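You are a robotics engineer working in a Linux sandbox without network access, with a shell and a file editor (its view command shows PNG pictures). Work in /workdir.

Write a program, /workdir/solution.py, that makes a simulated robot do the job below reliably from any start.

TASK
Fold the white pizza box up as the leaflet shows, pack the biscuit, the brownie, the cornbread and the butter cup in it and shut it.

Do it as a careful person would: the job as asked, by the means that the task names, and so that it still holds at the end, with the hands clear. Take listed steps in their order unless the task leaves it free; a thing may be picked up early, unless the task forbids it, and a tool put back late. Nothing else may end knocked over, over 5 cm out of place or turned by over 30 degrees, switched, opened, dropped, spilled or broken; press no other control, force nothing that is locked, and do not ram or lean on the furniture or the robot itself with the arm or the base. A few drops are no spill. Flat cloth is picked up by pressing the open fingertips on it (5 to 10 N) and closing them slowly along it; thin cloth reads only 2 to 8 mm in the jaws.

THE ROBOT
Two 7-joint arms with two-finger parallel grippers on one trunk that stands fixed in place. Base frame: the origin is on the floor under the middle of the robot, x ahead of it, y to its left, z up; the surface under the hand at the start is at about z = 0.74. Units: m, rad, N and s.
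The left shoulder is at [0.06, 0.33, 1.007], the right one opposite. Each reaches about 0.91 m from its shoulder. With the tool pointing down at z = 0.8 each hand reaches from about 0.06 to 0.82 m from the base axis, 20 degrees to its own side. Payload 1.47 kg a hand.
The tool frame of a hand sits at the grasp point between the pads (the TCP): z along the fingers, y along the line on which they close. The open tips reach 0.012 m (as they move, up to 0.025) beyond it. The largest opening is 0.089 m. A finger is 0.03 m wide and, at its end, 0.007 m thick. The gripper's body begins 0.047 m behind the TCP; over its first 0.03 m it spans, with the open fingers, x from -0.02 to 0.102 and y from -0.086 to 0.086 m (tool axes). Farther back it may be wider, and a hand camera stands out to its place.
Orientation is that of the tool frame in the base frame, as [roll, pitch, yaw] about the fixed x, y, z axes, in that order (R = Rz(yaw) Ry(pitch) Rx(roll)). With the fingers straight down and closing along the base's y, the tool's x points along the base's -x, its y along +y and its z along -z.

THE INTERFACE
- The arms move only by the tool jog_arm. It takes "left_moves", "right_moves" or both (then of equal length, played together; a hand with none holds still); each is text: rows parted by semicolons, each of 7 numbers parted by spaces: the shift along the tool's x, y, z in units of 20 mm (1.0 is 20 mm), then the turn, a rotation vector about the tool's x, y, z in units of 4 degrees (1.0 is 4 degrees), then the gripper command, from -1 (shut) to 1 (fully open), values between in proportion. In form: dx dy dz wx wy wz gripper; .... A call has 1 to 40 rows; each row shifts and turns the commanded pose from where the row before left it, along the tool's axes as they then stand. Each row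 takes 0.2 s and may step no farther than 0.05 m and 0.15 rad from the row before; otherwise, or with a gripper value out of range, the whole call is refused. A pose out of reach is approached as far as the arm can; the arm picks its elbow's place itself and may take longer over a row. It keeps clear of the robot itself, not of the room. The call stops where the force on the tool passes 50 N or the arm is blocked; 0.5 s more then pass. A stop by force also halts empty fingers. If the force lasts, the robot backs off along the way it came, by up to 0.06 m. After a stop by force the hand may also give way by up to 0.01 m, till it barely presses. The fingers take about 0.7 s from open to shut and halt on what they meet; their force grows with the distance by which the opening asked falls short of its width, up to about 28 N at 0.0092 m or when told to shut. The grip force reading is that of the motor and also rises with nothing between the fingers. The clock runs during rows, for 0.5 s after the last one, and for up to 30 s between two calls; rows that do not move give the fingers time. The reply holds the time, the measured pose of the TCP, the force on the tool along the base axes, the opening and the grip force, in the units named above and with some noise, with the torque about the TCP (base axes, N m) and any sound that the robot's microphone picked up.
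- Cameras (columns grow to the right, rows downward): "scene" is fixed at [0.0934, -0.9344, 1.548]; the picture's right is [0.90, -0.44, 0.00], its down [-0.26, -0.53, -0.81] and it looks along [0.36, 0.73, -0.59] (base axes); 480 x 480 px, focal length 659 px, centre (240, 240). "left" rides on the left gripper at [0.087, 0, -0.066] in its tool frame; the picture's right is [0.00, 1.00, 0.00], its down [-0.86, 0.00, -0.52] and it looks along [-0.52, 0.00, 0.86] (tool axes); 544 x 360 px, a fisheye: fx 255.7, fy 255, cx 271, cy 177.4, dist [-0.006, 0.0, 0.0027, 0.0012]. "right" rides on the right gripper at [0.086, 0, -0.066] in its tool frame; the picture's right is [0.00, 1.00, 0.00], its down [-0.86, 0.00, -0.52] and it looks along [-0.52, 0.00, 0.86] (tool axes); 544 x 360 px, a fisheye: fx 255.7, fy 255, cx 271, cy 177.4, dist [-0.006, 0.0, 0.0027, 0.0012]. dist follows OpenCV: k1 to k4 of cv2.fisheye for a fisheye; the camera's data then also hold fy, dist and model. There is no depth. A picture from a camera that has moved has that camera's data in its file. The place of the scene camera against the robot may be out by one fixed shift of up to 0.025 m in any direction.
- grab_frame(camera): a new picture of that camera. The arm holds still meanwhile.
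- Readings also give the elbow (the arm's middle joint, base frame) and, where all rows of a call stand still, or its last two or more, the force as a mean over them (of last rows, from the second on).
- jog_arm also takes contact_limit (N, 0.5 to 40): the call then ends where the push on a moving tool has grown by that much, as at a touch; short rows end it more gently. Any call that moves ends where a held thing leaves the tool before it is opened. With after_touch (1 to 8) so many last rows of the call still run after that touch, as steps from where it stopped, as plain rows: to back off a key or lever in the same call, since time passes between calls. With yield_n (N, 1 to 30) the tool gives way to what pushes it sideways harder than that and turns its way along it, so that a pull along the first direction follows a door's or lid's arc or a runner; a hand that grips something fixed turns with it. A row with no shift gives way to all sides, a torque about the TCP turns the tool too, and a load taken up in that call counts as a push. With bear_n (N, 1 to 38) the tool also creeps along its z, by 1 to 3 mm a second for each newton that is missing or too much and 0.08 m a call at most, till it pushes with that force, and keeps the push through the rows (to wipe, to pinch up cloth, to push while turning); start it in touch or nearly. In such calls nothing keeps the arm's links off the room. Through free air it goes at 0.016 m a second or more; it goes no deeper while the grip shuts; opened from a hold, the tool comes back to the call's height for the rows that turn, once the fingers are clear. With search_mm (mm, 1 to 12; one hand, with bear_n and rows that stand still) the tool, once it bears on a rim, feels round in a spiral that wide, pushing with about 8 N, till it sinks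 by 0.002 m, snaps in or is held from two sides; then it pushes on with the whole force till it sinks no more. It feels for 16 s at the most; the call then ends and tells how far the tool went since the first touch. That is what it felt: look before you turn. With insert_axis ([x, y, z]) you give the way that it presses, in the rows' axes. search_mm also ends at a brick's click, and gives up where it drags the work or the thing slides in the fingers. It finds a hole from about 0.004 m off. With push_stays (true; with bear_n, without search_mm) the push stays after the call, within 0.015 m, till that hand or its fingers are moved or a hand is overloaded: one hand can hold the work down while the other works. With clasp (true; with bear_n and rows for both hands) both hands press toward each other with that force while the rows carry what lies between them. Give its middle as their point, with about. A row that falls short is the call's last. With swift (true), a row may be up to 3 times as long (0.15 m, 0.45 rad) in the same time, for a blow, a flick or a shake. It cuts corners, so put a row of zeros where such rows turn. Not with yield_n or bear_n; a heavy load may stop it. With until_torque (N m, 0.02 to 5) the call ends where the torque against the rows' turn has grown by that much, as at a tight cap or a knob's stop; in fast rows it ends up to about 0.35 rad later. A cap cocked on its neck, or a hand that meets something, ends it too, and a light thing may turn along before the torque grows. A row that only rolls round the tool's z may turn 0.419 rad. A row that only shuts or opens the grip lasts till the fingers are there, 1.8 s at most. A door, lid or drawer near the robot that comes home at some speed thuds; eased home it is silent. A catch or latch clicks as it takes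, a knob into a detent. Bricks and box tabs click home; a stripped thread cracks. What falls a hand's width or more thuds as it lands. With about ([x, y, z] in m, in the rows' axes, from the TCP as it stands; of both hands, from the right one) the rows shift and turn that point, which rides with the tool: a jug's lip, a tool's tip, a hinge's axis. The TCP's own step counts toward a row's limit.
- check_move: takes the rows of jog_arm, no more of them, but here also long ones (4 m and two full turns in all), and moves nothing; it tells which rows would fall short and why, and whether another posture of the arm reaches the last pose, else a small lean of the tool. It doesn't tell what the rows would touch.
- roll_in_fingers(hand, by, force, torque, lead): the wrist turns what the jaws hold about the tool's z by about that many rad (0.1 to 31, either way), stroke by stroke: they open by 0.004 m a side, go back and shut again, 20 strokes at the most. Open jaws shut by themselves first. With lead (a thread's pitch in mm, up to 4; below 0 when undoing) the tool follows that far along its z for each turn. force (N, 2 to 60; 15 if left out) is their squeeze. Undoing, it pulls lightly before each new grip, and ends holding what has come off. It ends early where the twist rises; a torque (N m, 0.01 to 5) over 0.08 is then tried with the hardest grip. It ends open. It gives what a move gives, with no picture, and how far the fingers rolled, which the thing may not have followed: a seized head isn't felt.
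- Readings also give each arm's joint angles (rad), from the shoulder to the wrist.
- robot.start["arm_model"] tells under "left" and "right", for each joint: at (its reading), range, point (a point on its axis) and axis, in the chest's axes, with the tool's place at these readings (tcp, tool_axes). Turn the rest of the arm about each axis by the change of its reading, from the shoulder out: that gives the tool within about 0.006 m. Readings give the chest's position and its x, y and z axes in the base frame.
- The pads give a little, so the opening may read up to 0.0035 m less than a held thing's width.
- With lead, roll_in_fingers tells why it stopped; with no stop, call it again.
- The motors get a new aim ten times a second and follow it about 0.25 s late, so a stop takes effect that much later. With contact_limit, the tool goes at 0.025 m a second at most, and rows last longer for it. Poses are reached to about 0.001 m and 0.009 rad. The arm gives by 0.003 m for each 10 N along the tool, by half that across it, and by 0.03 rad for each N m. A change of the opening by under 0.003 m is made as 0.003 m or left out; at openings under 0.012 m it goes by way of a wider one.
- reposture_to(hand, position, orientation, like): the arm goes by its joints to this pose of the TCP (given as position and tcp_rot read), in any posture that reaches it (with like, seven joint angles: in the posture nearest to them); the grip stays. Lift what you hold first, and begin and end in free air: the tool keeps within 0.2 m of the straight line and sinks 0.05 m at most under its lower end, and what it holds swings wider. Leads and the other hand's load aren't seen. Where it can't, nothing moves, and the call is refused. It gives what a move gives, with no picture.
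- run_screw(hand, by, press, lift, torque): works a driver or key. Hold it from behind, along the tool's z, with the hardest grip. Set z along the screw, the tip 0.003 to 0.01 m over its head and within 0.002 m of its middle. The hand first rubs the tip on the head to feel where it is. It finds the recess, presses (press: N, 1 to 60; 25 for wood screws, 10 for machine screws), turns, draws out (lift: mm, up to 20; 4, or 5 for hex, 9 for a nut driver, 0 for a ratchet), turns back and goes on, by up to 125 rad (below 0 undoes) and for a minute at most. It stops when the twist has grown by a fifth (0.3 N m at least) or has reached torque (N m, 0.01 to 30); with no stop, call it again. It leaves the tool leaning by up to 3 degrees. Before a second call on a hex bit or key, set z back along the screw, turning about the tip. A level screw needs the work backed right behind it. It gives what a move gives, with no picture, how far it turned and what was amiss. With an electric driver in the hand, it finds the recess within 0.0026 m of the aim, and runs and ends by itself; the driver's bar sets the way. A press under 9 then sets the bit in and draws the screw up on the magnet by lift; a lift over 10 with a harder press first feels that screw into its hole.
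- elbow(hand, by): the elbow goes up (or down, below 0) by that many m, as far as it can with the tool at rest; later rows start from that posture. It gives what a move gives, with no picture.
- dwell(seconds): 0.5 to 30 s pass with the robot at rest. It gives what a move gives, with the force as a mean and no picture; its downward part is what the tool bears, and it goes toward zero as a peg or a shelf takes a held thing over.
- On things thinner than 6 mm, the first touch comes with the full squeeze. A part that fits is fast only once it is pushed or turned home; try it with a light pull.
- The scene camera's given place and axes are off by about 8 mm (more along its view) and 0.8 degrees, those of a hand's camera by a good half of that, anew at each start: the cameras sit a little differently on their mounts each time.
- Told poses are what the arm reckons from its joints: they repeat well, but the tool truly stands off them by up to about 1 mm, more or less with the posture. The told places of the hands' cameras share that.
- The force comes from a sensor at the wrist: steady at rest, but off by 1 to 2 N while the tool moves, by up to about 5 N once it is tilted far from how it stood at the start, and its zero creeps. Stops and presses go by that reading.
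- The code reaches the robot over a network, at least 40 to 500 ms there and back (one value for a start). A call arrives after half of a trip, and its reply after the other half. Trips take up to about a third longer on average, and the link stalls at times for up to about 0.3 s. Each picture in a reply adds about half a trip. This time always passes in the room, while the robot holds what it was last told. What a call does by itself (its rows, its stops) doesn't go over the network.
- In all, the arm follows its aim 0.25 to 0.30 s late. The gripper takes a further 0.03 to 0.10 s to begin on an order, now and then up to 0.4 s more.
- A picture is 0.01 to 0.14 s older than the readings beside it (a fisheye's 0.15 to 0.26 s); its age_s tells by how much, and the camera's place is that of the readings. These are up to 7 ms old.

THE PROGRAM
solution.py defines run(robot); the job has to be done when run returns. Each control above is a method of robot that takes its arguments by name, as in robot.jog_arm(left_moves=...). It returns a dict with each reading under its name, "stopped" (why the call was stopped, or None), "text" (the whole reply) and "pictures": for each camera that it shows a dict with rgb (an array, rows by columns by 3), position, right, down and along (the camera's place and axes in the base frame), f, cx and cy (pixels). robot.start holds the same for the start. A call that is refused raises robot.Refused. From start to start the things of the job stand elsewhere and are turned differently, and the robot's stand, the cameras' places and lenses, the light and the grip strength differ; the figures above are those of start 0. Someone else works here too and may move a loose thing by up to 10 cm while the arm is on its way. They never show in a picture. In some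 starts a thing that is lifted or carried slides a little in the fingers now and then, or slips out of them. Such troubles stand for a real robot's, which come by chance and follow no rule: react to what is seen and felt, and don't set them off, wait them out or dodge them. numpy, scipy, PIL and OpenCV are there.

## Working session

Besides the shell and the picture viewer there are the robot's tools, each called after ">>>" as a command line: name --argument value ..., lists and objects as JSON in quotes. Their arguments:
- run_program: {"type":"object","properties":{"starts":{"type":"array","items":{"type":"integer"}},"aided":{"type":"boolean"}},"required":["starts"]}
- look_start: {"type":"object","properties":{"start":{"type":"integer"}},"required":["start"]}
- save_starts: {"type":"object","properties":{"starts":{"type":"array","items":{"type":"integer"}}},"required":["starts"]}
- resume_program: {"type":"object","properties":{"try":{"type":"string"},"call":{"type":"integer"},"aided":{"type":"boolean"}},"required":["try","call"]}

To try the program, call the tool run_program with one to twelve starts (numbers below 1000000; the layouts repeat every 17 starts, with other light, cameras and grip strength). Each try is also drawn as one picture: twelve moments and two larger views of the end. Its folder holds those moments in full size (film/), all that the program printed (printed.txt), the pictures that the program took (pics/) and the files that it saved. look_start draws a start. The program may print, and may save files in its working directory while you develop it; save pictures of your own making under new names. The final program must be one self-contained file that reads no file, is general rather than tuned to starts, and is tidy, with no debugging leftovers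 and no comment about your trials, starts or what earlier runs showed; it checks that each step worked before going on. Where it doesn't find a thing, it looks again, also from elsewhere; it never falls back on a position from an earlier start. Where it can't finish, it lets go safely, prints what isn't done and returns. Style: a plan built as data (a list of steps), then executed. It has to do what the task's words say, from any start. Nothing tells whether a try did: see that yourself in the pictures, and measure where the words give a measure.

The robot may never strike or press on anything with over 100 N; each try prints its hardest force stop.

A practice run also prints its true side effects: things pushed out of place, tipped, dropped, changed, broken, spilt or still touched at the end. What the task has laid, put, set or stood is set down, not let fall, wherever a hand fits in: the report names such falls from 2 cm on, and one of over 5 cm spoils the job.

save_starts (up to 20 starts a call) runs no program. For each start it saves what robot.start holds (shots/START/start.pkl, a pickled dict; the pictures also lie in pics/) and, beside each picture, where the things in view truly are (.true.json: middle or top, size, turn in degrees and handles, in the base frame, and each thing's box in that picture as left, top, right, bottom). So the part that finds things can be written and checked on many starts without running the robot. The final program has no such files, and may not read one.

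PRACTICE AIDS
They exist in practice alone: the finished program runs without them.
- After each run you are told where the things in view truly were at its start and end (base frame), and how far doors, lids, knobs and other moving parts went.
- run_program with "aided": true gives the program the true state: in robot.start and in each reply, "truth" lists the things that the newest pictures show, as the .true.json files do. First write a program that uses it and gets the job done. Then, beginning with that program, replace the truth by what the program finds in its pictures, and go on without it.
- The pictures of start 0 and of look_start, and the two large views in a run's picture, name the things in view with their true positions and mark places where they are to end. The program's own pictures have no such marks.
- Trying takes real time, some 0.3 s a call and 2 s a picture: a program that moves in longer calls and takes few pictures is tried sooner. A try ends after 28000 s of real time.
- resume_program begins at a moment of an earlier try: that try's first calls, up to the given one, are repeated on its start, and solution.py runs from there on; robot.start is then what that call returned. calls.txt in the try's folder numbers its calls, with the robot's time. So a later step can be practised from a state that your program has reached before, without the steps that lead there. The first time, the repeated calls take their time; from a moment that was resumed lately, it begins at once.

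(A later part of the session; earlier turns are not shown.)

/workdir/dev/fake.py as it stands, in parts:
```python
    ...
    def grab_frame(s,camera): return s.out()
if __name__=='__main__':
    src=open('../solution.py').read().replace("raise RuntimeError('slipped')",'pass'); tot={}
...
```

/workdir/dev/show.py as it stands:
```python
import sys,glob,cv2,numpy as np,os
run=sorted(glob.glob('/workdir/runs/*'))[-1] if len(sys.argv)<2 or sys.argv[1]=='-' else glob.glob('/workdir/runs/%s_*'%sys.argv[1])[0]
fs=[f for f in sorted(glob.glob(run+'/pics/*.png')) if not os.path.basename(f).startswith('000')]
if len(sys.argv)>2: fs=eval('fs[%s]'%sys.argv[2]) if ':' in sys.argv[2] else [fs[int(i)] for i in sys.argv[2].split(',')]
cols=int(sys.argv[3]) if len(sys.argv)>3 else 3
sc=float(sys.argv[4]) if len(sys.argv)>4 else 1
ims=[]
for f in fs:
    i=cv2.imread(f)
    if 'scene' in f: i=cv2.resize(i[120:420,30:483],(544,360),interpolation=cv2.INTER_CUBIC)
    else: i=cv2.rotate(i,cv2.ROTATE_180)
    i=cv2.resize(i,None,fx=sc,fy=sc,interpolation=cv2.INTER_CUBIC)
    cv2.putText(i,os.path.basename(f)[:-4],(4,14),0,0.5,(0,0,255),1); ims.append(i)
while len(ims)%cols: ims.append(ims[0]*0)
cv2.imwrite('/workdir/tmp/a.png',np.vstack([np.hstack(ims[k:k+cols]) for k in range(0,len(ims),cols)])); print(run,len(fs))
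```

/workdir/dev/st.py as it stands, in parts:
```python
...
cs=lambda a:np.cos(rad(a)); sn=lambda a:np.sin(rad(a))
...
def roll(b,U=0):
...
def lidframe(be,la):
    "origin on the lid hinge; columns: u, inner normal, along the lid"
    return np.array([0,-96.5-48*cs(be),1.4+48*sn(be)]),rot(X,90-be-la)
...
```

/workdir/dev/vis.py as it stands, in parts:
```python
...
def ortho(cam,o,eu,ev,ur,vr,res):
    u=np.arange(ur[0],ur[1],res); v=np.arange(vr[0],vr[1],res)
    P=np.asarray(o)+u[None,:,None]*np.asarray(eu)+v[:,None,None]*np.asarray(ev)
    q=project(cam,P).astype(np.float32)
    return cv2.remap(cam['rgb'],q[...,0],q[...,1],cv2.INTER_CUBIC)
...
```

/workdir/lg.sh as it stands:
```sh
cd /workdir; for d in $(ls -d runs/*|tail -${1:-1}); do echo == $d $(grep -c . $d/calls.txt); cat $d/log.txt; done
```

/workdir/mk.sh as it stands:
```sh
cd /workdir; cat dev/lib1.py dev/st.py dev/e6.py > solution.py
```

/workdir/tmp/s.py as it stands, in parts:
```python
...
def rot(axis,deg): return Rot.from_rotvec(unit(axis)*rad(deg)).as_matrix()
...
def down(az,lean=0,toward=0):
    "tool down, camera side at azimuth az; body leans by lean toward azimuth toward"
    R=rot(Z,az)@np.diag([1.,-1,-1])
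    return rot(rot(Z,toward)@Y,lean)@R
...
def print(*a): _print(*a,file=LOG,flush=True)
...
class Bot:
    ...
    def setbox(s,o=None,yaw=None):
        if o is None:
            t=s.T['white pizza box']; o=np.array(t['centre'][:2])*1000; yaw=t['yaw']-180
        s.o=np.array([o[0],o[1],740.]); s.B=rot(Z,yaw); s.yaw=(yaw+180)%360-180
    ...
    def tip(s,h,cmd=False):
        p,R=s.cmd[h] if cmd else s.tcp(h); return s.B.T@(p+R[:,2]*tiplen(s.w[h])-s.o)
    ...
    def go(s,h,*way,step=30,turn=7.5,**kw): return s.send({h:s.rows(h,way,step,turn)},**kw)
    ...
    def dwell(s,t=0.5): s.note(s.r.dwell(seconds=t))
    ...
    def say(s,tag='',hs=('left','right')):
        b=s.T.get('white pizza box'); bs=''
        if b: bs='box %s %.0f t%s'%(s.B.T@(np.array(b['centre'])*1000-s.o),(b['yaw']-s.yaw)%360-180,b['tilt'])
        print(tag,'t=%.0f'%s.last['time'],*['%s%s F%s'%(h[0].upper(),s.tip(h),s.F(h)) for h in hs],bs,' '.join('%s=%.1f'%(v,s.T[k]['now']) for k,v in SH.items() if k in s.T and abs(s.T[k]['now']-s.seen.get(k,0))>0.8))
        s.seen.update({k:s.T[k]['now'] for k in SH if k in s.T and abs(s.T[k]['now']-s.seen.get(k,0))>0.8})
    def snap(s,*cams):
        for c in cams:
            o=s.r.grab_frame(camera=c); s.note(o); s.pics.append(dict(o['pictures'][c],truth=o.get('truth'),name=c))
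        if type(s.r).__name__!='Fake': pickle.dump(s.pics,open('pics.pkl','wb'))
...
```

View /workdir/tmp/a.png

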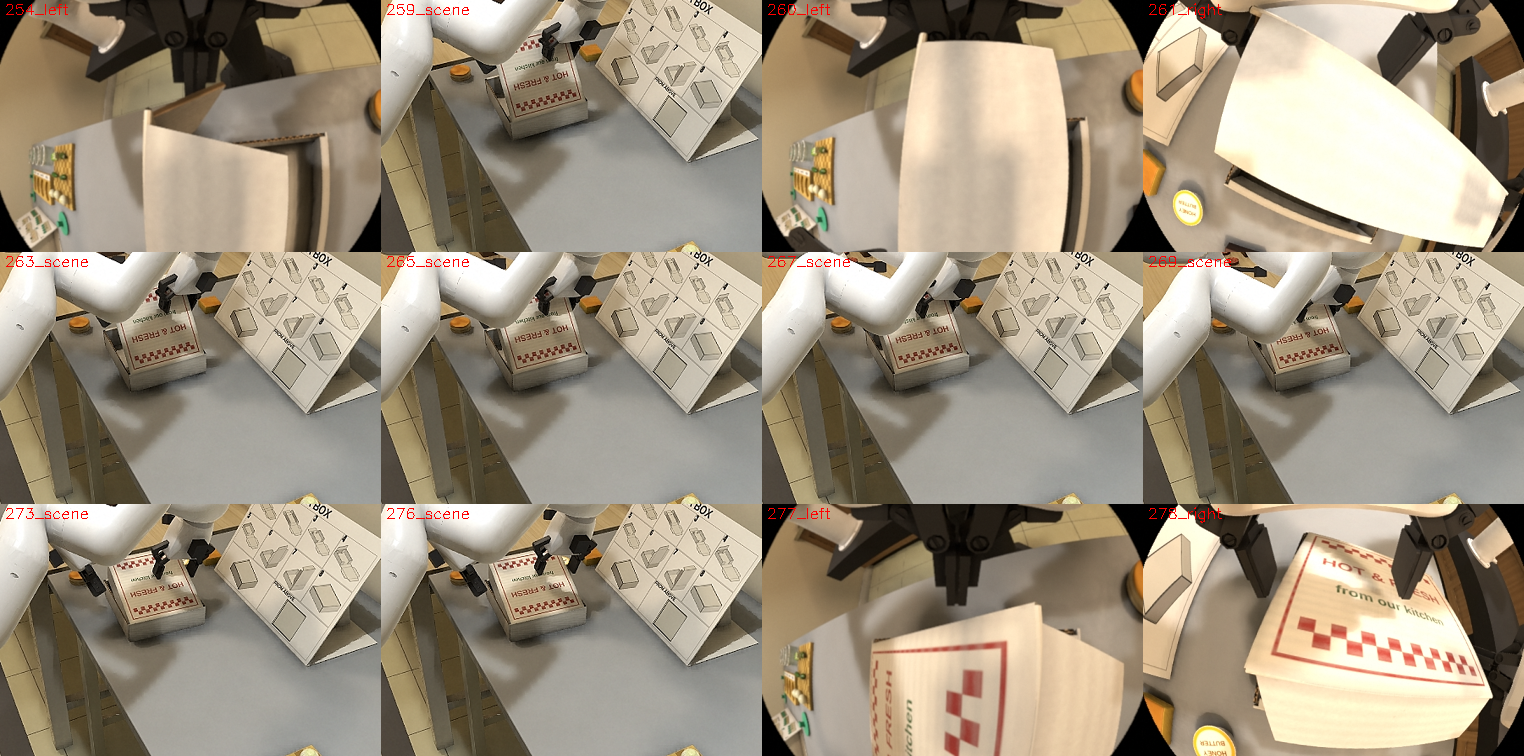

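```bash
cd /workdir; cat >> dev/st.py <<'E'
def lflap(pl,a,gap=0,psi=28,w=50,ln=15):
    H,Q=lidframe(90,pl-90); T=Q@rot(X,90-psi)@down(0,ln,180)
    return (H+Q@[0,-1.3-gap,a-w*cs(psi)]+T@[15,-w/2,0],T,w)
def close3(b):
    T=down(90,25,-90); rb=lambda v,z=32:(np.array([0,v,z])-15*T[:,0],T,70)
    b.go(R,b.tip(R,True)+[15,-20,45],rb(-125,120),rb(-125),rb(-98)); b.say('back')
    b.go(L,b.tip(L,True)+[-15,0,70],lflap(158,220,45),lflap(158,220,3)); b.snap('scene','left')
    for a in (205,195,185,175): b.go(L,lflap(160,a),step=4); b.say('tuck %d'%a)
    b.snap('scene','left')
    for pl in (164,167,169,171): b.go(L,lflap(pl,175),step=4); b.say('down %d'%pl)
    b.snap('scene','left')
    b.go(L,lflap(171,190,3),lflap(171,190,25)); b.say('off'); b.go(L,([0,65,95],down(0,15,180),0))
    for z in (70,62,58,55,53): b.go(L,[0,65,z],step=4); b.say('press')
    b.dwell(5); b.go(L,[0,65,70],[-60,120,200]); b.go(R,rb(-125),rb(-150,200)); b.snap('scene','left','right'); b.say('free'); b.dwell(30); b.snap('scene'); b.say('later')
E
cat > dev/e6.py <<'E'
def main(b):
    b.w[L]=0; b.setbox((529,32),-2); close3(b)
E
sh mk.sh; tail -3 runs/043_start0/calls.txt
```

```text
227 433.9 s grab_frame
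228 434.2 s grab_frame
229 434.5 s grab_frame
```

>>> resume_program --try "043_start0" --call 229 --aided true

```text
start 0: the program ran to its end; ended at 504 s after 31 calls; force stops 0; side effects: none; picture: runs/044_start0/film.png
truly, at the start (base frame, m): white pizza box middle [0.528, -0.017, 0.741], turned 177.0 degrees; biscuit middle [0.417, 0.245, 0.752], turned -11.0 degrees; white pizza box inside top [0.528, -0.019, 0.743], turned 177.0 degrees; brownie middle [0.585, 0.233, 0.751], turned 6.0 degrees; cornbread middle [0.771, 0.185, 0.752], turned 85.0 degrees; butter cup middle [0.681, 0.189, 0.75], turned 15.0 degrees; white pizza box right back ear middle [0.407, -0.132, 0.741], turned to 0.0 degrees (shut 90.0, open 0.0); white pizza box back wall middle [0.522, -0.138, 0.741], turned to -0.0 degrees (shut 90.0, open 0.0); white pizza box right side middle [0.413, -0.012, 0.741], turned to 0.0 degrees (shut 90.0, open 0.0); white pizza box right lid wing middle [0.411, -0.252, 0.741], turned to 0.0 degrees (shut 90.0, open 0.0); white pizza box lid middle [0.517, -0.253, 0.741], turned to 0.0 degrees (shut 90.0, open 0.0); white pizza box left back ear middle [0.638, -0.143, 0.741], turned to 0.0 degrees (shut 90.0, open 0.0); white pizza box left side middle [0.644, -0.023, 0.741], turned to 0.0 degrees (shut 90.0, open 0.0); white pizza box right front ear middle [0.419, 0.11, 0.741], turned to -0.0 degrees (shut 90.0, open 0.0); white pizza box left lid wing middle [0.622, -0.262, 0.741], turned to 0.0 degrees (shut 90.0, open 0.0); white pizza box front wall middle [0.534, 0.103, 0.741], turned to -0.0 degrees (shut 90.0, open 0.0)
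truly, at the end (base frame, m): biscuit middle [0.417, 0.245, 0.752], turned -11.0 degrees; white pizza box inside top [0.533, 0.032, 0.743], turned 177.0 degrees; brownie middle [0.585, 0.233, 0.751], turned 6.0 degrees; cornbread middle [0.771, 0.185, 0.752], turned 85.0 degrees; butter cup middle [0.681, 0.189, 0.75], turned 15.0 degrees; white pizza box wall top middle [0.539, 0.127, 0.79], turned to 82.2 degrees (shut 90.0, open 0.0); white pizza box back wall middle [0.528, -0.063, 0.766], turned to 87.4 degrees (shut 90.0, open 0.0); white pizza box lid flap middle [0.539, 0.119, 0.769], turned to 86.6 degrees (shut 90.0, open 0.0); white pizza box inner wall middle [0.539, 0.124, 0.767], turned to 96.9 degrees (shut 90.0, open 0.0); white pizza box front wall middle [0.539, 0.131, 0.766], turned to 89.4 degrees (shut 90.0, open 0.0); white pizza box lid middle [0.533, 0.027, 0.789], turned to 93.0 degrees (shut 90.0, open 0.0); white pizza box right lid wing middle [0.446, 0.035, 0.77], turned to 87.7 degrees (shut 90.0, open 0.0); white pizza box right side middle [0.442, 0.04, 0.766], turned to 89.3 degrees (shut 90.0, open 0.0); white pizza box left lid wing middle [0.621, 0.025, 0.77], turned to 87.7 degrees (shut 90.0, open 0.0); white pizza box left side middle [0.625, 0.029, 0.766], turned to 89.3 degrees (shut 90.0, open 0.0); leaflet middle [0.842, -0.081, 0.873], turned -92.0 degrees
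truly, parts that move: white pizza box right back ear turns from 90 (shut) to 0 (open) degrees: 0 at the start, 0 to 90.9 on the way, 90.9 at the end; white pizza box back wall turns from 90 (shut) to 0 (open) degrees: -0 at the start, -0 to 90.5 on the way, 87.4 at the end; white pizza box right side turns from 90 (shut) to 0 (open) degrees: 0 at the start, 0 to 89.9 on the way, 89.3 at the end; white pizza box right lid wing turns from 90 (shut) to 0 (open) degrees: 0 at the start, 0 to 104.6 on the way, 87.7 at the end; white pizza box lid turns from 90 (shut) to 0 (open) degrees: 0 at the start, -1.1 to 93 on the way, 93 at the end; white pizza box left back ear turns from 90 (shut) to 0 (open) degrees: 0 at the start, 0 to 90.1 on the way, 90.1 at the end; white pizza box left side turns from 90 (shut) to 0 (open) degrees: 0 at the start, 0 to 89.3 on the way, 89.3 at the end; white pizza box right front ear turns from 90 (shut) to 0 (open) degrees: -0 at the start, -0 to -0 on the way, -0 at the end
```

```bash
cd /workdir; sh lg.sh 1 | cut -c1-230; python3 dev/show.py - -10: 4 .7
```

```text
== runs/044_start0 260
back t=438 L[-114.4   35.6   67. ] F[ 0.2 -1.8 -1.3] R[   0.2 -111.9   25.2] F[ 0.2 -0.1 -0.1] box [ 5.6 12.2  2. ] -3 t0 rs=89.4 rbe=90.9 lbe=90.1 fw=89.5 wt=82.1 iw=96.9 bw=90.5 lid=67.1 rw=87.3 fl=57.2
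tuck 205 t=443 L[ 15.   80.6 106.6] F[ 0.6 -0.8  1.2] R[   0.1 -112.2   25.3] F[ 0.1  0.1 -0.1]  ls=88.9 lid=67.9 lw=87.0 fl=63.4
tuck 195 t=444 L[ 14.3  71.1 102.1] F[ 0.1 -0.7 -0.2] R[   0.5 -112.7   25.5] F[-0.1 -0.5  0. ]  lid=69.5
tuck 185 t=446 L[14.8 62.4 99.7] F[0.  1.6 1.2] R[   0.6 -113.6   25.3] F[ 0.4 -2.6 -0.4]  fl=79.7
tuck 175 t=447 L[15.2 54.6 96.5] F[-0.5  2.7  1.3] R[   1.  -114.4   25.3] F[ 0.3 -3.4  0. ]  bw=89.3 lid=70.9 fl=97.4
down 164 t=449 L[14.9 56.8 85.8] F[-0.1  2.   0.6] R[   1.  -114.3   25.3] F[ 0.3 -3.6 -0.1]  lid=75.2 fl=99.1
down 167 t=450 L[15.1 57.8 77.8] F[0.  2.4 0.8] R[   1.1 -114.6   25.3] F[ 0.4 -3.9 -0.1]  lid=78.2
down 169 t=451 L[15.  58.8 72.5] F[-0.2  2.1  0.7] R[   1.1 -114.5   25.3] F[ 0.5 -3.7 -0.2]  lid=80.0
down 171 t=452 L[15.1 59.4 66.7] F[-0.3  2.4  0.4] R[   1.1 -114.5   25.3] F[ 0.3 -4.   0. ]  lid=82.1
off t=454 L[14.6 69.4 93.4] F[ 0.1 -1.2 -0.8] R[   0.4 -112.    25.2] F[-0.2 -0.3 -0.2] box [3.9 2.1 2. ] -2 t0 fl=93.0
press t=458 L[ 0.8 65.5 70.5] F[ 0.5 -1.2  1.5] R[   0.4 -112.2   25.2] F[ 0.1 -0.4 -0.1] box [4.9 2.2 1. ] -2 t0 bw=87.1 lid=87.4 fl=90.3
press t=459 L[ 0.8 65.9 62.9] F[ 0.7 -0.7  1.7] R[   0.4 -112.2   25.2] F[ 0.1 -0.4 -0.1] box [4.9 2.2 1. ] -2 t0 lid=90.1 fl=88.8
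press t=460 L[ 0.8 66.1 58.7] F[-0.1 -0.8  1.7] R[   0.3 -112.2   25.2] F[ 0.  -0.3 -0.2] box [4.9 2.2 1. ] -2 t0 lid=91.4
press t=461 L[ 0.6 65.6 55.6] F[-0.2 -1.3  2.4] R[   0.3 -112.2   25.2] F[ 0.  -0.4 -0.1] box [4.9 2.2 1. ] -2 t0 lid=92.4 fl=87.2
press t=462 L[ 0.5 65.6 54.3] F[ 0.1 -1.2  2.4] R[   0.3 -112.2   25.2] F[ 0.  -0.3 -0.1] box [4.9 2.2 1. ] -2 t0 
free t=472 L[-60.4 120.6 200. ] F[ 0.2 -1.3 -0.2] R[  -0.8 -164.4  193. ] F[ 0.  -0.1 -0.2]  
later t=503 L[-60.4 120.5 200. ] F[ 0.  -1.4  0. ] R[  -0.8 -164.   192.6] F[ 0.2 -0.1 -0.1]  
/workdir/runs/044_start0 10
```

View /workdir/tmp/a.png

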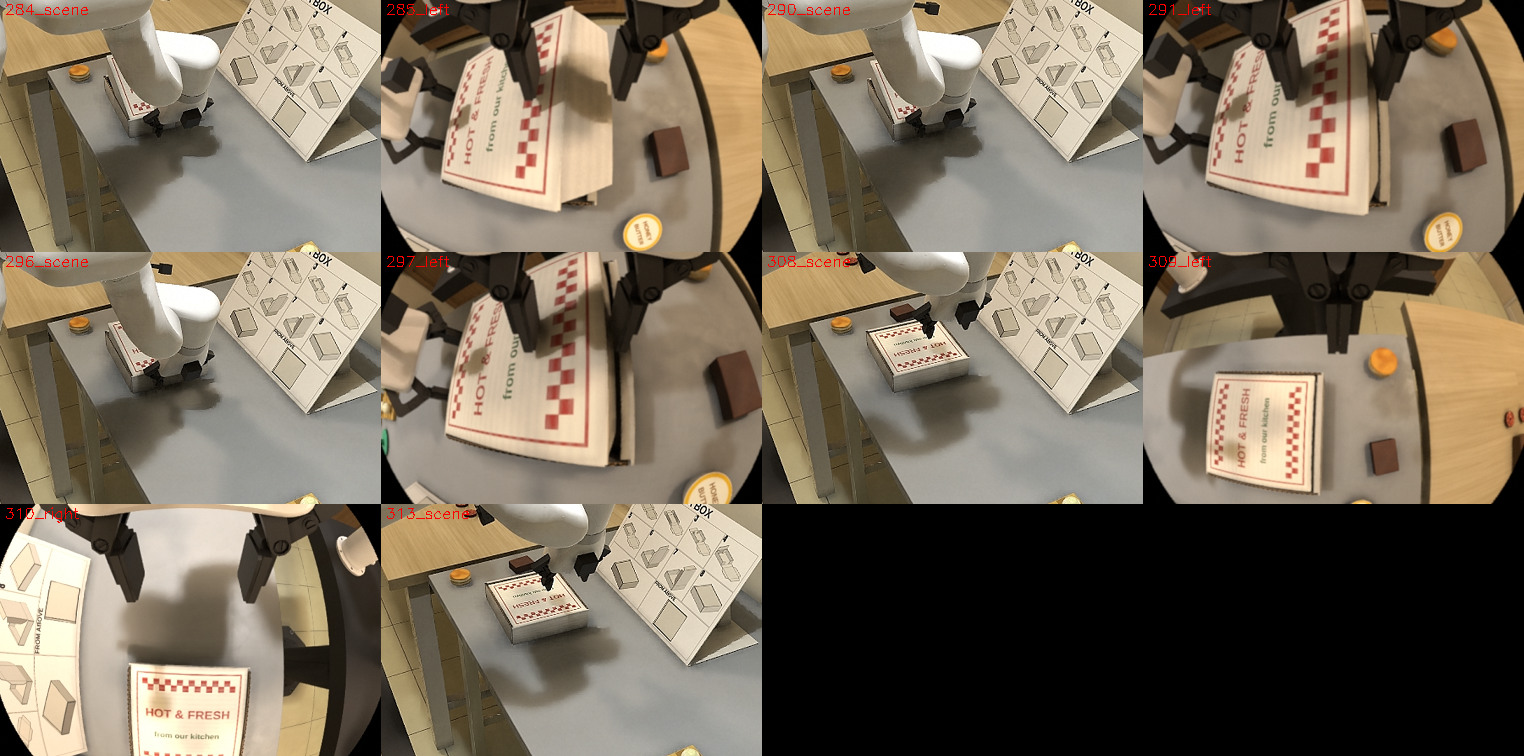

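```bash
cd /workdir; cp dev/st.py dev/st_v1.py; python3 - <<'E'
import cv2,numpy as np,json,pickle
ims=[cv2.resize(cv2.imread(f'shots/{n}/pics/000_scene.png')[110:,:],(320,247),interpolation=cv2.INTER_AREA) for n in range(17)]
for n,i in enumerate(ims): cv2.putText(i,str(n),(3,16),0,.6,(0,0,255),2)
ims+= [ims[0]*0]*3
cv2.imwrite('tmp/a.png',np.vstack([np.hstack(ims[k:k+5]) for k in range(0,20,5)]))
L=pickle.load(open('dev/layouts.pkl','rb'))
for n in range(17):
    s=pickle.load(open(f'shots/{n}/start.pkl','rb')); b=L[n]['white pizza box']
    print(n,b['foot_top_z'],b['size'],[L[n][k]['size'] for k in ('biscuit','brownie','cornbread','butter cup') if k in L[n]],s['left_position'],s['right_position'])
print(s.keys()); print({k:v for k,v in s['pictures']['left'].items() if k!='rgb'})
E
```

```text
0 [0.74, 0.743] [0.183, 0.193, 0.003] [[0.054, 0.053, 0.024], [0.058, 0.042, 0.022], [0.052, 0.052, 0.024], [0.048, 0.048, 0.021]] [0.3727, 0.2741, 1.0813] [0.448, -0.1147, 1.0448]
1 [0.74, 0.743] [0.183, 0.193, 0.003] [[0.054, 0.053, 0.024], [0.058, 0.042, 0.022], [0.052, 0.052, 0.024], [0.048, 0.048, 0.021]] [0.4336, 0.1627, 1.0406] [0.4097, -0.2151, 1.0643]
2 [0.74, 0.743] [0.183, 0.193, 0.003] [[0.054, 0.053, 0.024], [0.058, 0.042, 0.022], [0.052, 0.052, 0.024], [0.048, 0.048, 0.021]] [0.444, 0.1301, 1.0363] [0.4458, -0.3121, 1.0319]
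3 [0.74, 0.743] [0.183, 0.193, 0.003] [[0.054, 0.053, 0.024], [0.058, 0.042, 0.022], [0.052, 0.052, 0.024], [0.048, 0.048, 0.021]] [0.4465, 0.3746, 1.0689] [0.3864, -0.062, 1.0777]
4 [0.74, 0.743] [0.183, 0.193, 0.003] [[0.054, 0.053, 0.024], [0.058, 0.042, 0.022], [0.052, 0.052, 0.024], [0.048, 0.048, 0.021]] [0.4468, 0.1203, 1.0011] [0.4705, -0.2081, 1.0026]
5 [0.74, 0.743] [0.183, 0.193, 0.003] [[0.054, 0.053, 0.024], [0.058, 0.042, 0.022], [0.052, 0.052, 0.024], [0.048, 0.048, 0.021]] [0.4395, 0.1441, 1.0473] [0.4336, -0.162, 1.0061]
6 [0.74, 0.743] [0.183, 0.193, 0.003] [[0.054, 0.053, 0.024], [0.058, 0.042, 0.022], [0.052, 0.052, 0.024], [0.048, 0.048, 0.021]] [0.384, 0.0777, 1.0771] [0.4523, -0.2417, 0.9786]
7 [0.74, 0.743] [0.183, 0.193, 0.003] [[0.054, 0.053, 0.024], [0.058, 0.042, 0.022], [0.052, 0.052, 0.024], [0.048, 0.048, 0.021]] [0.4287, 0.1739, 1.0483] [0.5061, -0.2968, 0.9846]
8 [0.74, 0.743] [0.183, 0.193, 0.003] [[0.054, 0.053, 0.024], [0.058, 0.042, 0.022], [0.052, 0.052, 0.024], [0.048, 0.048, 0.021]] [0.4356, 0.1548, 0.988] [0.5439, -0.1993, 0.9796]
9 [0.74, 0.743] [0.183, 0.193, 0.003] [[0.054, 0.053, 0.024], [0.058, 0.042, 0.022], [0.052, 0.052, 0.024], [0.048, 0.048, 0.021]] [0.4472, 0.1204, 1.0389] [0.4023, -0.2299, 1.0502]
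10 [0.74, 0.743] [0.183, 0.193, 0.003] [[0.054, 0.053, 0.024], [0.058, 0.042, 0.022], [0.052, 0.052, 0.024], [0.048, 0.048, 0.021]] [0.4008, 0.2306, 1.0502] [0.5311, -0.1659, 0.9722]
11 [0.74, 0.743] [0.183, 0.193, 0.003] [[0.054, 0.053, 0.024], [0.058, 0.042, 0.022], [0.052, 0.052, 0.024], [0.048, 0.048, 0.021]] [0.4022, 0.2297, 1.0495] [0.4497, -0.1081, 0.9846]
12 [0.74, 0.743] [0.183, 0.193, 0.003] [[0.054, 0.053, 0.024], [0.058, 0.042, 0.022], [0.052, 0.052, 0.024], [0.048, 0.048, 0.021]] [0.4178, 0.1985, 1.0656] [0.4412, -0.1382, 1.0341]
13 [0.74, 0.743] [0.183, 0.193, 0.003] [[0.054, 0.053, 0.024], [0.058, 0.042, 0.022], [0.052, 0.052, 0.024], [0.048, 0.048, 0.021]] [0.4512, 0.2029, 1.0596] [0.4225, -0.1886, 1.0206]
14 [0.74, 0.743] [0.183, 0.193, 0.003] [[0.054, 0.053, 0.024], [0.058, 0.042, 0.022], [0.052, 0.052, 0.024], [0.048, 0.048, 0.021]] [0.4403, 0.1423, 1.0059] [0.4171, -0.2971, 1.0161]
15 [0.74, 0.743] [0.183, 0.193, 0.003] [[0.054, 0.053, 0.024], [0.058, 0.042, 0.022], [0.052, 0.052, 0.024], [0.048, 0.048, 0.021]] [0.4255, 0.1826, 1.0155] [0.4259, -0.1812, 1.0613]
16 [0.74, 0.743] [0.183, 0.193, 0.003] [[0.054, 0.053, 0.024], [0.058, 0.042, 0.022], [0.052, 0.052, 0.024], [0.048, 0.048, 0.021]] [0.4163, 0.2022, 1.0664] [0.542, -0.2278, 0.9723]
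dict_keys(['stopped', 'text', 'time', 'left_position', 'left_tcp_rot', 'left_wrist_force', 'left_moment', 'left_gripper_width', 'left_grasp_force', 'left_joint angles', 'left_elbow', 'right_position', 'right_tcp_rot', 'right_wrist_force', 'right_moment', 'right_gripper_width', 'right_grasp_force', 'right_joint angles', 'right_elbow', 'chest position', 'chest axes', 'pictures', 'arm_model'])
{'position': array([0.3294, 0.2019, 1.1326]), 'right': array([8.0e-04, 1.0e+00, 1.4e-03]), 'down': array([ 0.8553, -0.0014,  0.5182]), 'along': array([ 0.5182,  0.0009, -0.8553]), 'f': 255.7, 'cx': 271.0, 'cy': 177.4, 'fy': 255.0, 'dist': array([-0.006 ,  0.    ,  0.0027,  0.0012]), 'model': 'fisheye', 'age_s': 0.219}
```

View /workdir/tmp/a.png

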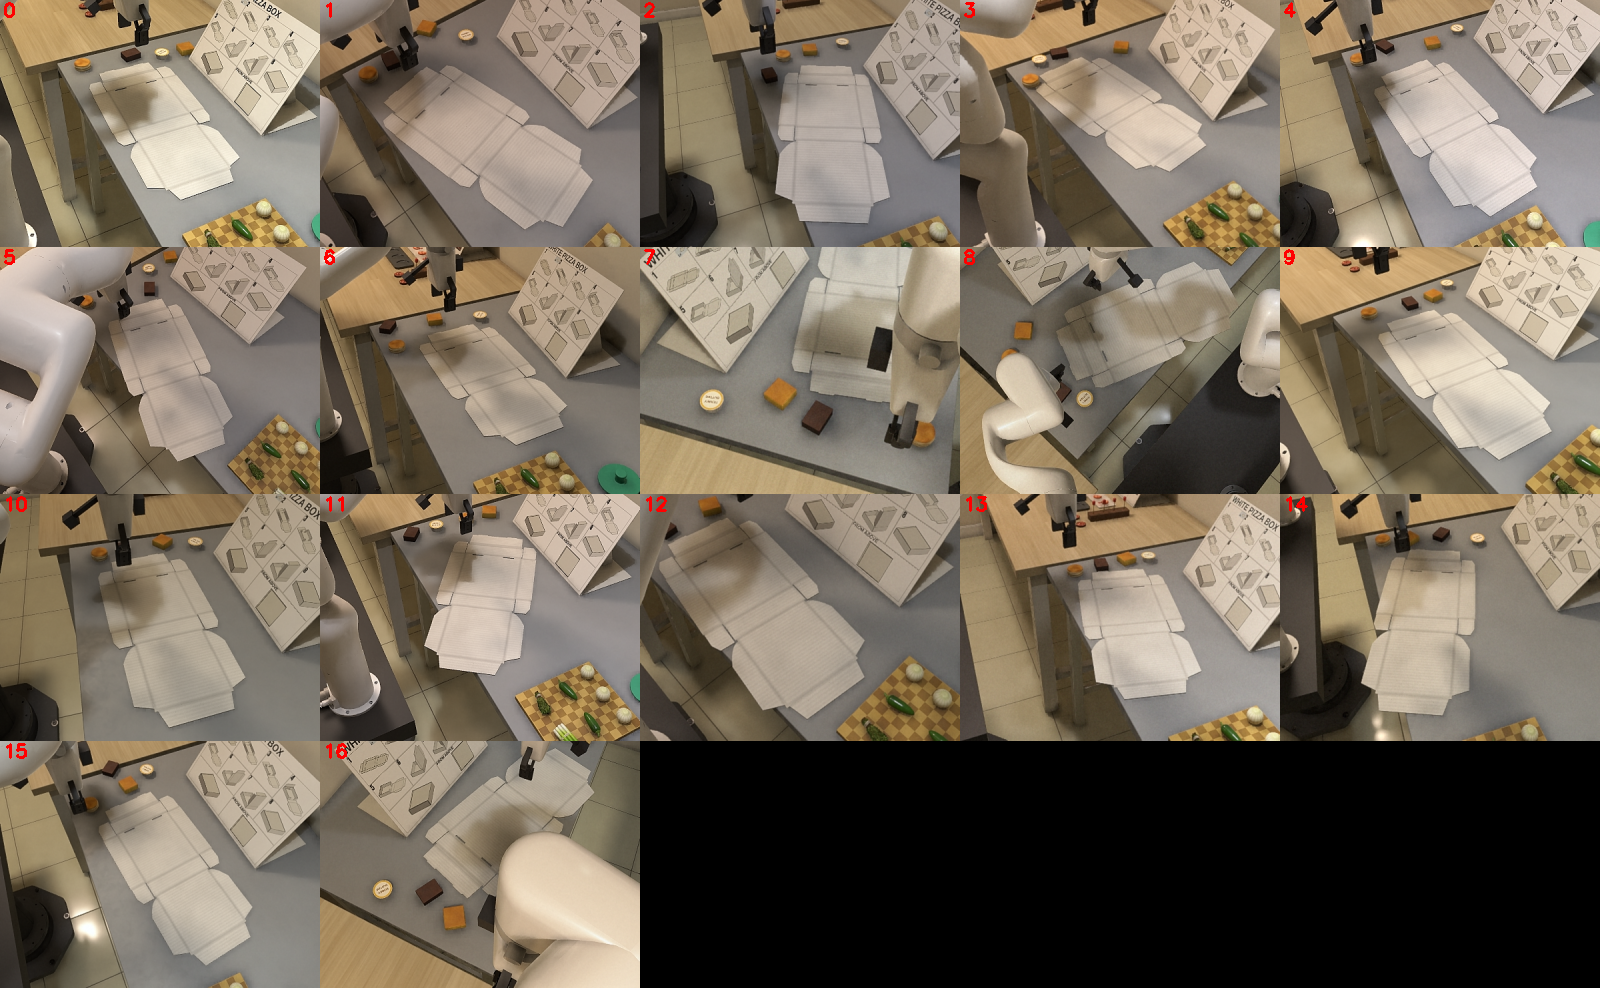

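```bash
cd /workdir; ls runs/044_start0/pics | tail -4; python3 - <<'E'
import cv2,numpy as np,json,pickle
ims=[cv2.resize(cv2.imread(f'shots/{n}/pics/000_{c}.png'),None,fx=.72,fy=.72,interpolation=cv2.INTER_AREA) for c in ('left','right') for n in (2,4,8,13)]
cv2.imwrite('tmp/a.png',np.vstack([np.hstack(ims[k:k+4]) for k in range(0,8,4)]))
L=pickle.load(open('dev/layouts.pkl','rb'))
for n in range(17):
    d=lambda k,s:np.hypot(L[n][k]['centre'][0]-.06,L[n][k]['centre'][1]-s*.33)*1000
    print(n,' '.join('%s %3.0f/%3.0f'%(k[:3],d(k,1),d(k,-1)) for k in ('white pizza box','biscuit','brownie','cornbread','butter cup')))
print({k:v for k,v in L[0]['leaflet'].items()}); print(set(k for n in range(17) for k in L[n] if 'pizza' not in k))
E
```

```text
310_right.json
310_right.png
313_scene.json
313_scene.png
0 whi 583/563 bis 367/677 bro 534/770 cor 726/878 but 637/809
1 whi 730/468 bis 446/512 bro 507/575 cor 631/734 but 747/742
2 whi 828/582 bis 611/633 bro 605/516 cor 700/724 but 820/843
3 whi 523/547 bis 309/579 bro 426/741 cor 638/811 but 349/692
4 whi 800/591 bis 499/593 bro 581/695 cor 753/799 but 857/923
5 whi 725/501 bis 461/595 bro 705/714 cor 844/917 but 732/813
6 whi 751/502 bis 495/384 bro 400/486 cor 543/586 but 703/689
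7 whi 714/497 bis 417/479 bro 569/644 cor 662/700 but 760/841
8 whi 636/427 bis 625/751 bro 462/597 cor 688/730 but 427/525
9 whi 774/518 bis 526/568 bro 662/670 cor 749/750 but 820/850
10 whi 707/605 bis 477/635 bro 544/694 cor 672/807 but 782/874
11 whi 651/538 bis 569/760 bro 370/632 cor 660/831 but 458/688
12 whi 583/440 bis 317/571 bro 392/588 cor 521/668 but 609/755
13 whi 731/585 bis 527/625 bro 609/700 cor 697/782 but 773/837
14 whi 713/444 bis 446/512 bro 634/653 cor 531/566 but 765/719
15 whi 767/572 bis 508/544 bro 551/715 cor 617/678 but 680/769
16 whi 713/567 bis 473/555 bro 653/748 cor 558/698 but 742/863Traceback (most recent call last):
  File "<stdin>", line 8, in <module>
KeyError: 'leaflet'
```

View /workdir/tmp/a.png

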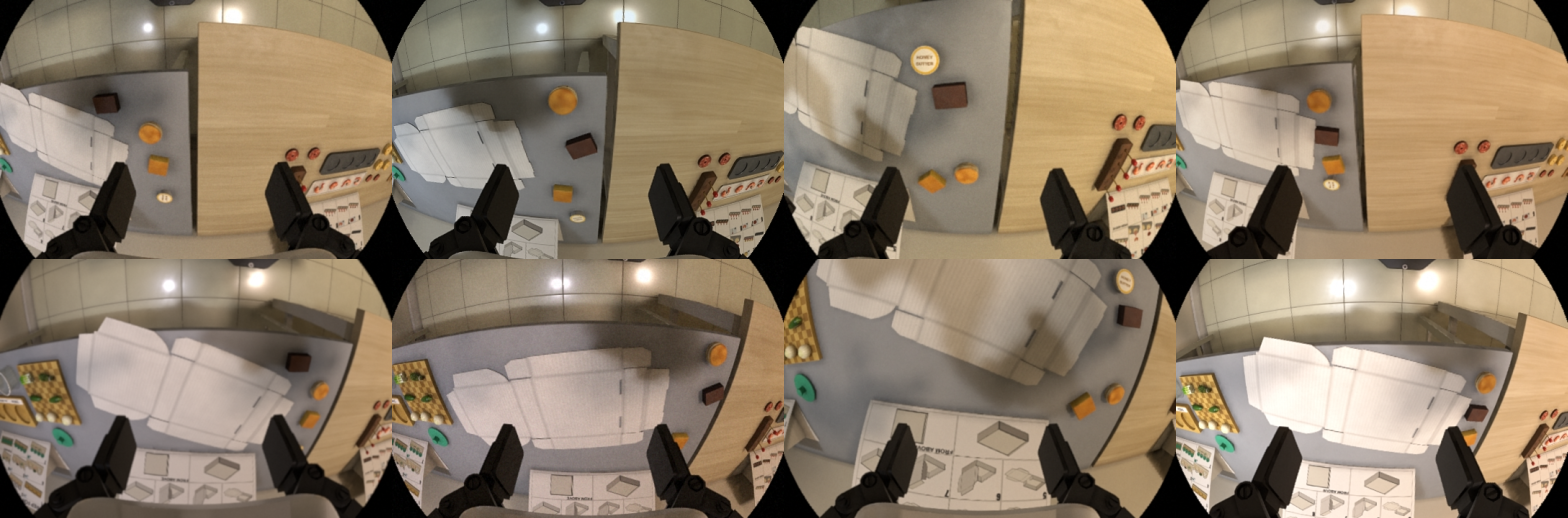

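```bash
cd /workdir; python3 - <<'E'
import cv2,numpy as np,json,pickle,glob
L=pickle.load(open('dev/layouts.pkl','rb'))
print(set(k for n in range(17) for k in L[n] if 'pizza' not in k))
for n in range(17):
    if 'leaflet' in L[n]: print(n,{k:v for k,v in L[n]['leaflet'].items() if k not in('name','box')})
import sys; sys.path.insert(0,'dev'); from vis import *
ims=[]
for n in range(17):
    s=pickle.load(open(f'shots/{n}/start.pkl','rb')); b=L[n]['white pizza box']; a=np.radians(b['yaw']-180); eu=np.array([np.cos(a),np.sin(a),0]); ev=np.array([-np.sin(a),np.cos(a),0])
    o=np.array([*b['centre'][:2],.742])
    i=ortho(s['pictures']['right'],o,-ev,-eu,(-.45,.5),(-.45,.3),.003)[...,::-1].copy(); cv2.putText(i,str(n),(3,16),0,.6,(0,0,255),2)
    for k in ('biscuit','brownie','cornbread','butter cup'):
        d=np.array(L[n][k]['centre'])-o; cv2.circle(i,(int((.45-d@ev)/.003),int((.45-d@eu)/.003)),9,(255,0,0),1)
    ims.append(i)
ims+= [ims[0]*0]*3
cv2.imwrite('tmp/a.png',np.vstack([np.hstack(ims[k:k+5]) for k in range(0,20,5)]))
E
```

```text
{'brownie', 'butter cup', 'sausage slice', 'biscuit', 'leaflet', 'cornbread'}
8 {'centre': [0.797, -0.254, 0.873], 'size': [0.42, 0.193, 0.265], 'yaw': -98.0, 'tilt': 0, 'foot_top_z': [0.74, 1.005]}
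```

View /workdir/tmp/a.png

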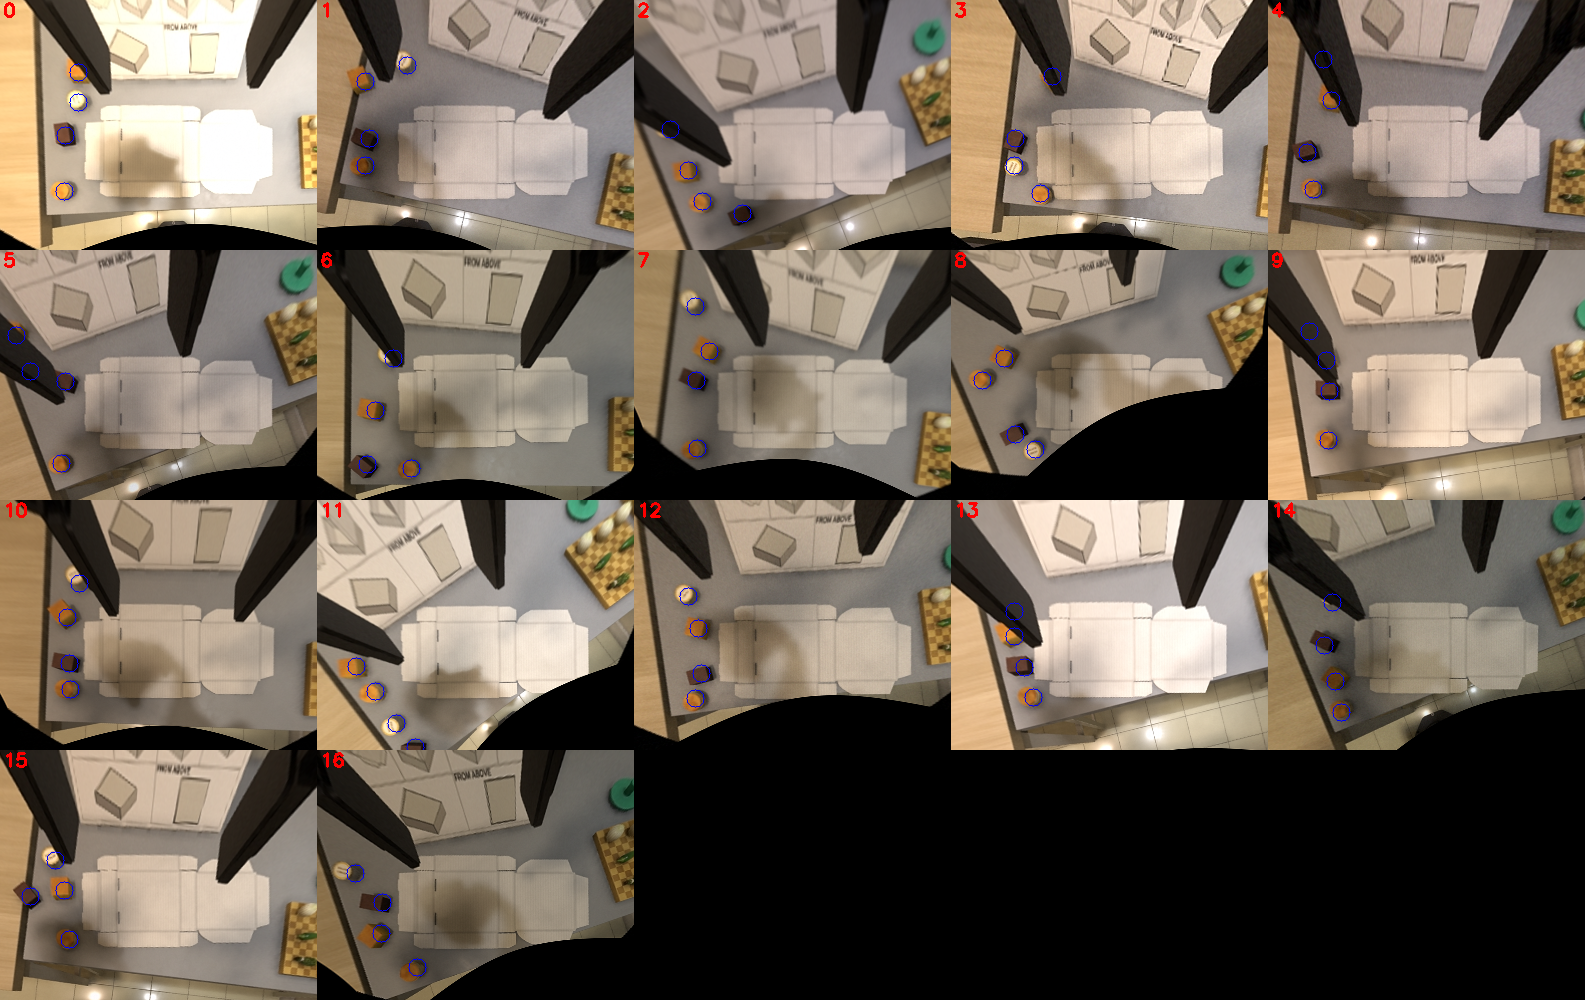

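```bash
mkdir -p /workdir/src; cd /workdir; cat > src/a_head.py <<'E'
"""Fold the pizza box up, pack the four foods in it and shut it.

Lengths are in mm, angles in degrees and forces in N. Most places are given in the box's own frame:
the origin lies on the table under the middle of the box's floor, x runs from the near side wall to
the far one, y from the back wall to the front wall and z up.
"""
import re
from typing import Callable, NamedTuple, Optional

import cv2
import numpy as np
from scipy.ndimage import map_coordinates
from scipy.optimize import least_squares
from scipy.spatial.transform import Rotation

X, Y, Z = np.eye(3)
NEAR, FAR = -1, 1
BACK, FRONT = -1, 1
TABLE = 740.0


class Failed(Exception):
    """A step did not have the effect that it should have."""


# ---------------------------------------------------------------------------------------- geometry

def cos(angle):
    return np.cos(np.radians(angle))


def sin(angle):
    return np.sin(np.radians(angle))


def heading(vector):
    return np.degrees(np.arctan2(vector[1], vector[0]))


def wrap(angle, period=360):
    return (angle + period / 2) % period - period / 2


def unit(vector):
    return vector / np.linalg.norm(vector, axis=-1, keepdims=True)


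def point(x, y, z):
    return np.array([x, y, z], float)


def rot(axis, angle):
    return Rotation.from_rotvec(axis * np.radians(angle)).as_matrix()


def placed(points, place):
    """Points of a thing in the base frame, for one place (x, y, yaw) on the table or for many."""
    x, y, yaw = np.moveaxis(np.asarray(place, float), -1, 0)[..., None]
    u, v, z = np.moveaxis(points, -1, 0)
    parts = x + u * cos(yaw) - v * sin(yaw), y + u * sin(yaw) + v * cos(yaw), TABLE + z
    return np.stack(np.broadcast_arrays(*parts), -1)


def local(points, place):
    """Points of the base frame in the frame of a thing at this place."""
    return (points - point(place[0], place[1], TABLE)) @ rot(Z, place[2])


def grid(middle, reach, step):
    """Places round a middle one, so far out and so finely spaced in x, y and yaw."""
    axes = [m + s * np.arange(-(r // s), r // s + 1) for m, r, s in zip(middle, reach, step)]
    return np.stack(np.meshgrid(*axes), -1).reshape(-1, 3)


E
cat > tmp/v1.py <<'E'
exec(open('/workdir/src/a_head.py').read())
import pickle,time
class View:
    def __init__(s,p):
        s.p=p; s.mount=np.zeros(6); s.axes=Rotation.from_matrix(np.column_stack([p[k] for k in('right','down','along')])).as_matrix(); s.pos=np.array(p['position'])*1000
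        s.rgb=p['rgb'].astype(np.float32); s.light=np.log(cv2.GaussianBlur(s.rgb.mean(2),(0,0),.7)+12)
    def project(s,P,m=None):
        m=s.mount if m is None else m; p=s.p
        x,y,z=np.moveaxis(((P-s.pos)@s.axes-m[:3])@Rotation.from_rotvec(np.radians(m[3:])).as_matrix(),-1,0)
        r=np.hypot(x,y)+1e-9; a=np.arctan2(r,z); k=a*np.polyval([*p['dist'][::-1],1],a*a)/r
        return np.stack([p['cx']+p['f']*x*k,p['cy']+p['fy']*y*k],-1)
def sample(im,q,order=1): return map_coordinates(im,[q[...,1],q[...,0]],order=order,cval=np.nan)
HALF=[(0,197),(31,197),(33,200.4),(68,200.4),(70,197),(88,197),(88,152),(130,152),(139,140),(139,-140),(130,-150),(88,-150),(105,-160),(117,-175),(127,-193),(127,-303),(88,-318),(87,-328),(81,-328),(70,-365),(0,-365)]
C=np.array([(u,v,2.7) for u,v in HALF]+[(-u,v,2.7) for u,v in HALF[-2:0:-1]])
def outline(sp):
    P=[];T=[]
    for a,b in zip(C,np.roll(C,-1,0)):
        n=int(np.linalg.norm(b-a)/sp+.3)
        if abs(a[1]+150)<1 and b[1]>-161 and b[1]<-149 or abs(b[1]+150)<1 and -161<a[1]<-149: continue
        for i in range(n): P.append(a+(b-a)*(i+.5)/n);T.append(unit(b-a))
    return np.array(P),np.cross(Z,T),np.array(T)
def score(v,P,N,places,d):
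    c=sample(v.light,v.project(placed(P-d*N,places)),0)-sample(v.light,v.project(placed(P+d*N,places)),0)
    return np.nan_to_num(np.tanh(c/.15)).mean(-1)
def edges(v,P,N,T,place,reach):
    q=v.project(placed(P,place)); t=unit(v.project(placed(P+T,place))-q); n=t[:,::-1]*[1,-1]; n*=np.sign(((v.project(placed(P+N,place))-q)*n).sum(1))[:,None]
    o=np.arange(-reach,reach+.01,.25); pr=np.exp(sample(v.light,q[:,None]+n[:,None]*o[:,None])); g=np.nan_to_num((pr[:,:-6]-pr[:,6:])/pr.mean(1,keepdims=True)); o=o[3:-3]
    i=g.argmax(1); w=np.maximum(g-.6*g.max(1,keepdims=True),0)*(abs(o-o[i][:,None])<2); ok=(g.max(1)>.05)&(i>0)&(i<len(o)-1)
    return ok,q+n*((w*o).sum(1)/(w.sum(1)+1e-9))[:,None],n
if __name__=='__main__':
  L=pickle.load(open('/workdir/dev/layouts.pkl','rb')); acc=[]; R=[]
  for n in range(17):
    s=pickle.load(open(f'/workdir/shots/{n}/start.pkl','rb')); b=L[n]['white pizza box']; tr=np.array([b['centre'][0]*1000,b['centre'][1]*1000,wrap(b['yaw']-180)])
    v=View(s['pictures']['right']); t0=time.time(); P,N,T=outline(30)
    G=grid((550,-130,0),(220,300,60),(14,14,3)); sc=score(v,P,N,G,12); pl=G[sc.argmax()]; s0=sc.max()
    P,N,T=outline(12);G=grid(pl,(20,20,5),(3,3,.7)); sc=score(v,P,N,G,4); pl=G[sc.argmax()]; t1=time.time()-t0
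    P,N,T=outline(4); x=np.zeros(7)
    for reach in (6,3,3):
        ok,q,nn=edges(v,P,N,T,pl,reach)
        f=lambda x:((v.project(placed(P,pl),x[:6])-q)*nn).sum(1)[ok]+x[6]
        x=least_squares(f,x,loss='cauchy',f_scale=.4).x; v.mount=x[:6]
    print(n,np.round(pl-tr,1),'%.2f %.2f t%.1f'%(s0,sc.max(),t1),np.round(x,2),ok.sum(),'%.2f'%np.median(abs(f(x))))
    U,V=np.meshgrid(np.arange(-150,150,.4),np.arange(-380,215,.4),indexing='ij'); qq=v.project(placed(np.stack([U.ravel(),V.ravel(),U.ravel()*0+2.7],1),pl)).reshape(*U.shape,2)
    im=sample(v.rgb.mean(2),qq); im=im/np.nanmedian(im); acc.append(im)
  im=np.nanmedian(acc,0).astype(np.float32); im=im+1.2*(im-cv2.GaussianBlur(im,(0,0),4)); im=cv2.cvtColor(np.clip((im-.4)*300,0,255).astype(np.uint8),cv2.COLOR_GRAY2BGR)
  for c in C: cv2.circle(im,(int(round((c[1]+380)/.4)),int(round((c[0]+150)/.4))),2,(0,0,255),-1)
  cv2.imwrite('/workdir/tmp/a.png',im)
E
python3 tmp/v1.py
```

```text
0 [-3. -1.  0.] 0.82 0.76 t0.5 [-4.33 -2.24  0.25 -0.28  0.56 -0.18 -0.69] 373 0.18
1 [-8.   5.  -0.3] 0.94 0.88 t0.4 [-0.5  -0.81  3.95  0.01 -0.11  0.18 -0.49] 363 0.19
2 [-9.   4.   0.3] 0.89 0.83 t0.3 [ 0.17 -2.42 -2.79 -0.2  -0.04  0.32 -0.6 ] 343 0.16
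3 [-9.  -3.   0.6] 0.92 0.75 t0.3 [-4.49 -0.02 -3.28 -0.12  0.38  0.36 -0.78] 365 0.16
4 [-1. -2.  0.] 0.94 0.75 t0.4 [-5.28 -2.13 -2.6  -0.42  0.48 -0.24 -0.32] 364 0.20
5 [-7.  3.  0.] 0.97 0.89 t0.4 [ 0.02 -1.08 -1.04 -0.13  0.13  0.12 -0.69] 369 0.20
6 [0.  6.  0.4] 0.93 0.87 t0.4 [-1.97  1.59  3.71  0.07  0.09  0.36 -0.85] 352 0.19
7 [-3.  -1.  -0.3] 0.92 0.92 t0.3 [-1.76  2.18  3.84  0.33  0.12  0.17 -0.99] 356 0.18
8 [ 0.  -3.  -0.7] 0.53 0.48 t0.3 [-8.21 -3.06 -6.51 -0.39  0.55  0.52 -0.53] 224 0.19
9 [-2.  0.  0.] 0.97 0.92 t0.4 [-0.51 -0.53  1.11  0.02  0.03  0.37 -0.55] 380 0.20
10 [-3.  -1.  -0.6] 0.90 0.86 t0.3 [ 2.23  0.04  4.51  0.23 -0.21  0.26 -0.95] 330 0.16
11 [-5.   3.   0.3] 0.82 0.76 t0.3 [ 2.67 -1.46 -1.6  -0.11 -0.37  0.07 -0.63] 320 0.17
12 [-4.  -5.   0.6] 0.79 0.69 t0.3 [-5.91 -0.93  7.86  0.15  0.78  0.15 -0.77] 325 0.21
13 [-1.  -9.   0.4] 0.93 0.79 t0.4 [-1.067e+01 -5.000e-01  1.046e+01  1.000e-02  3.600e-01 -1.900e-01
 -4.600e-01] 355 0.15
14 [ 9.   3.  -0.4] 0.87 0.63 t0.4 [ 6.74  8.26 -5.9   0.75 -0.05  0.39 -0.64] 367 0.21
15 [-3.   6.   0.4] 0.92 0.84 t0.3 [-0.34 -1.8  -1.21 -0.17  0.02 -0.16 -0.47] 360 0.18
16 [-3.   7.   0.3] 0.83 0.85 t0.3 [ 4.83 -2.3   4.41 -0.26 -0.42 -0.26 -0.95] 322 0.16
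```

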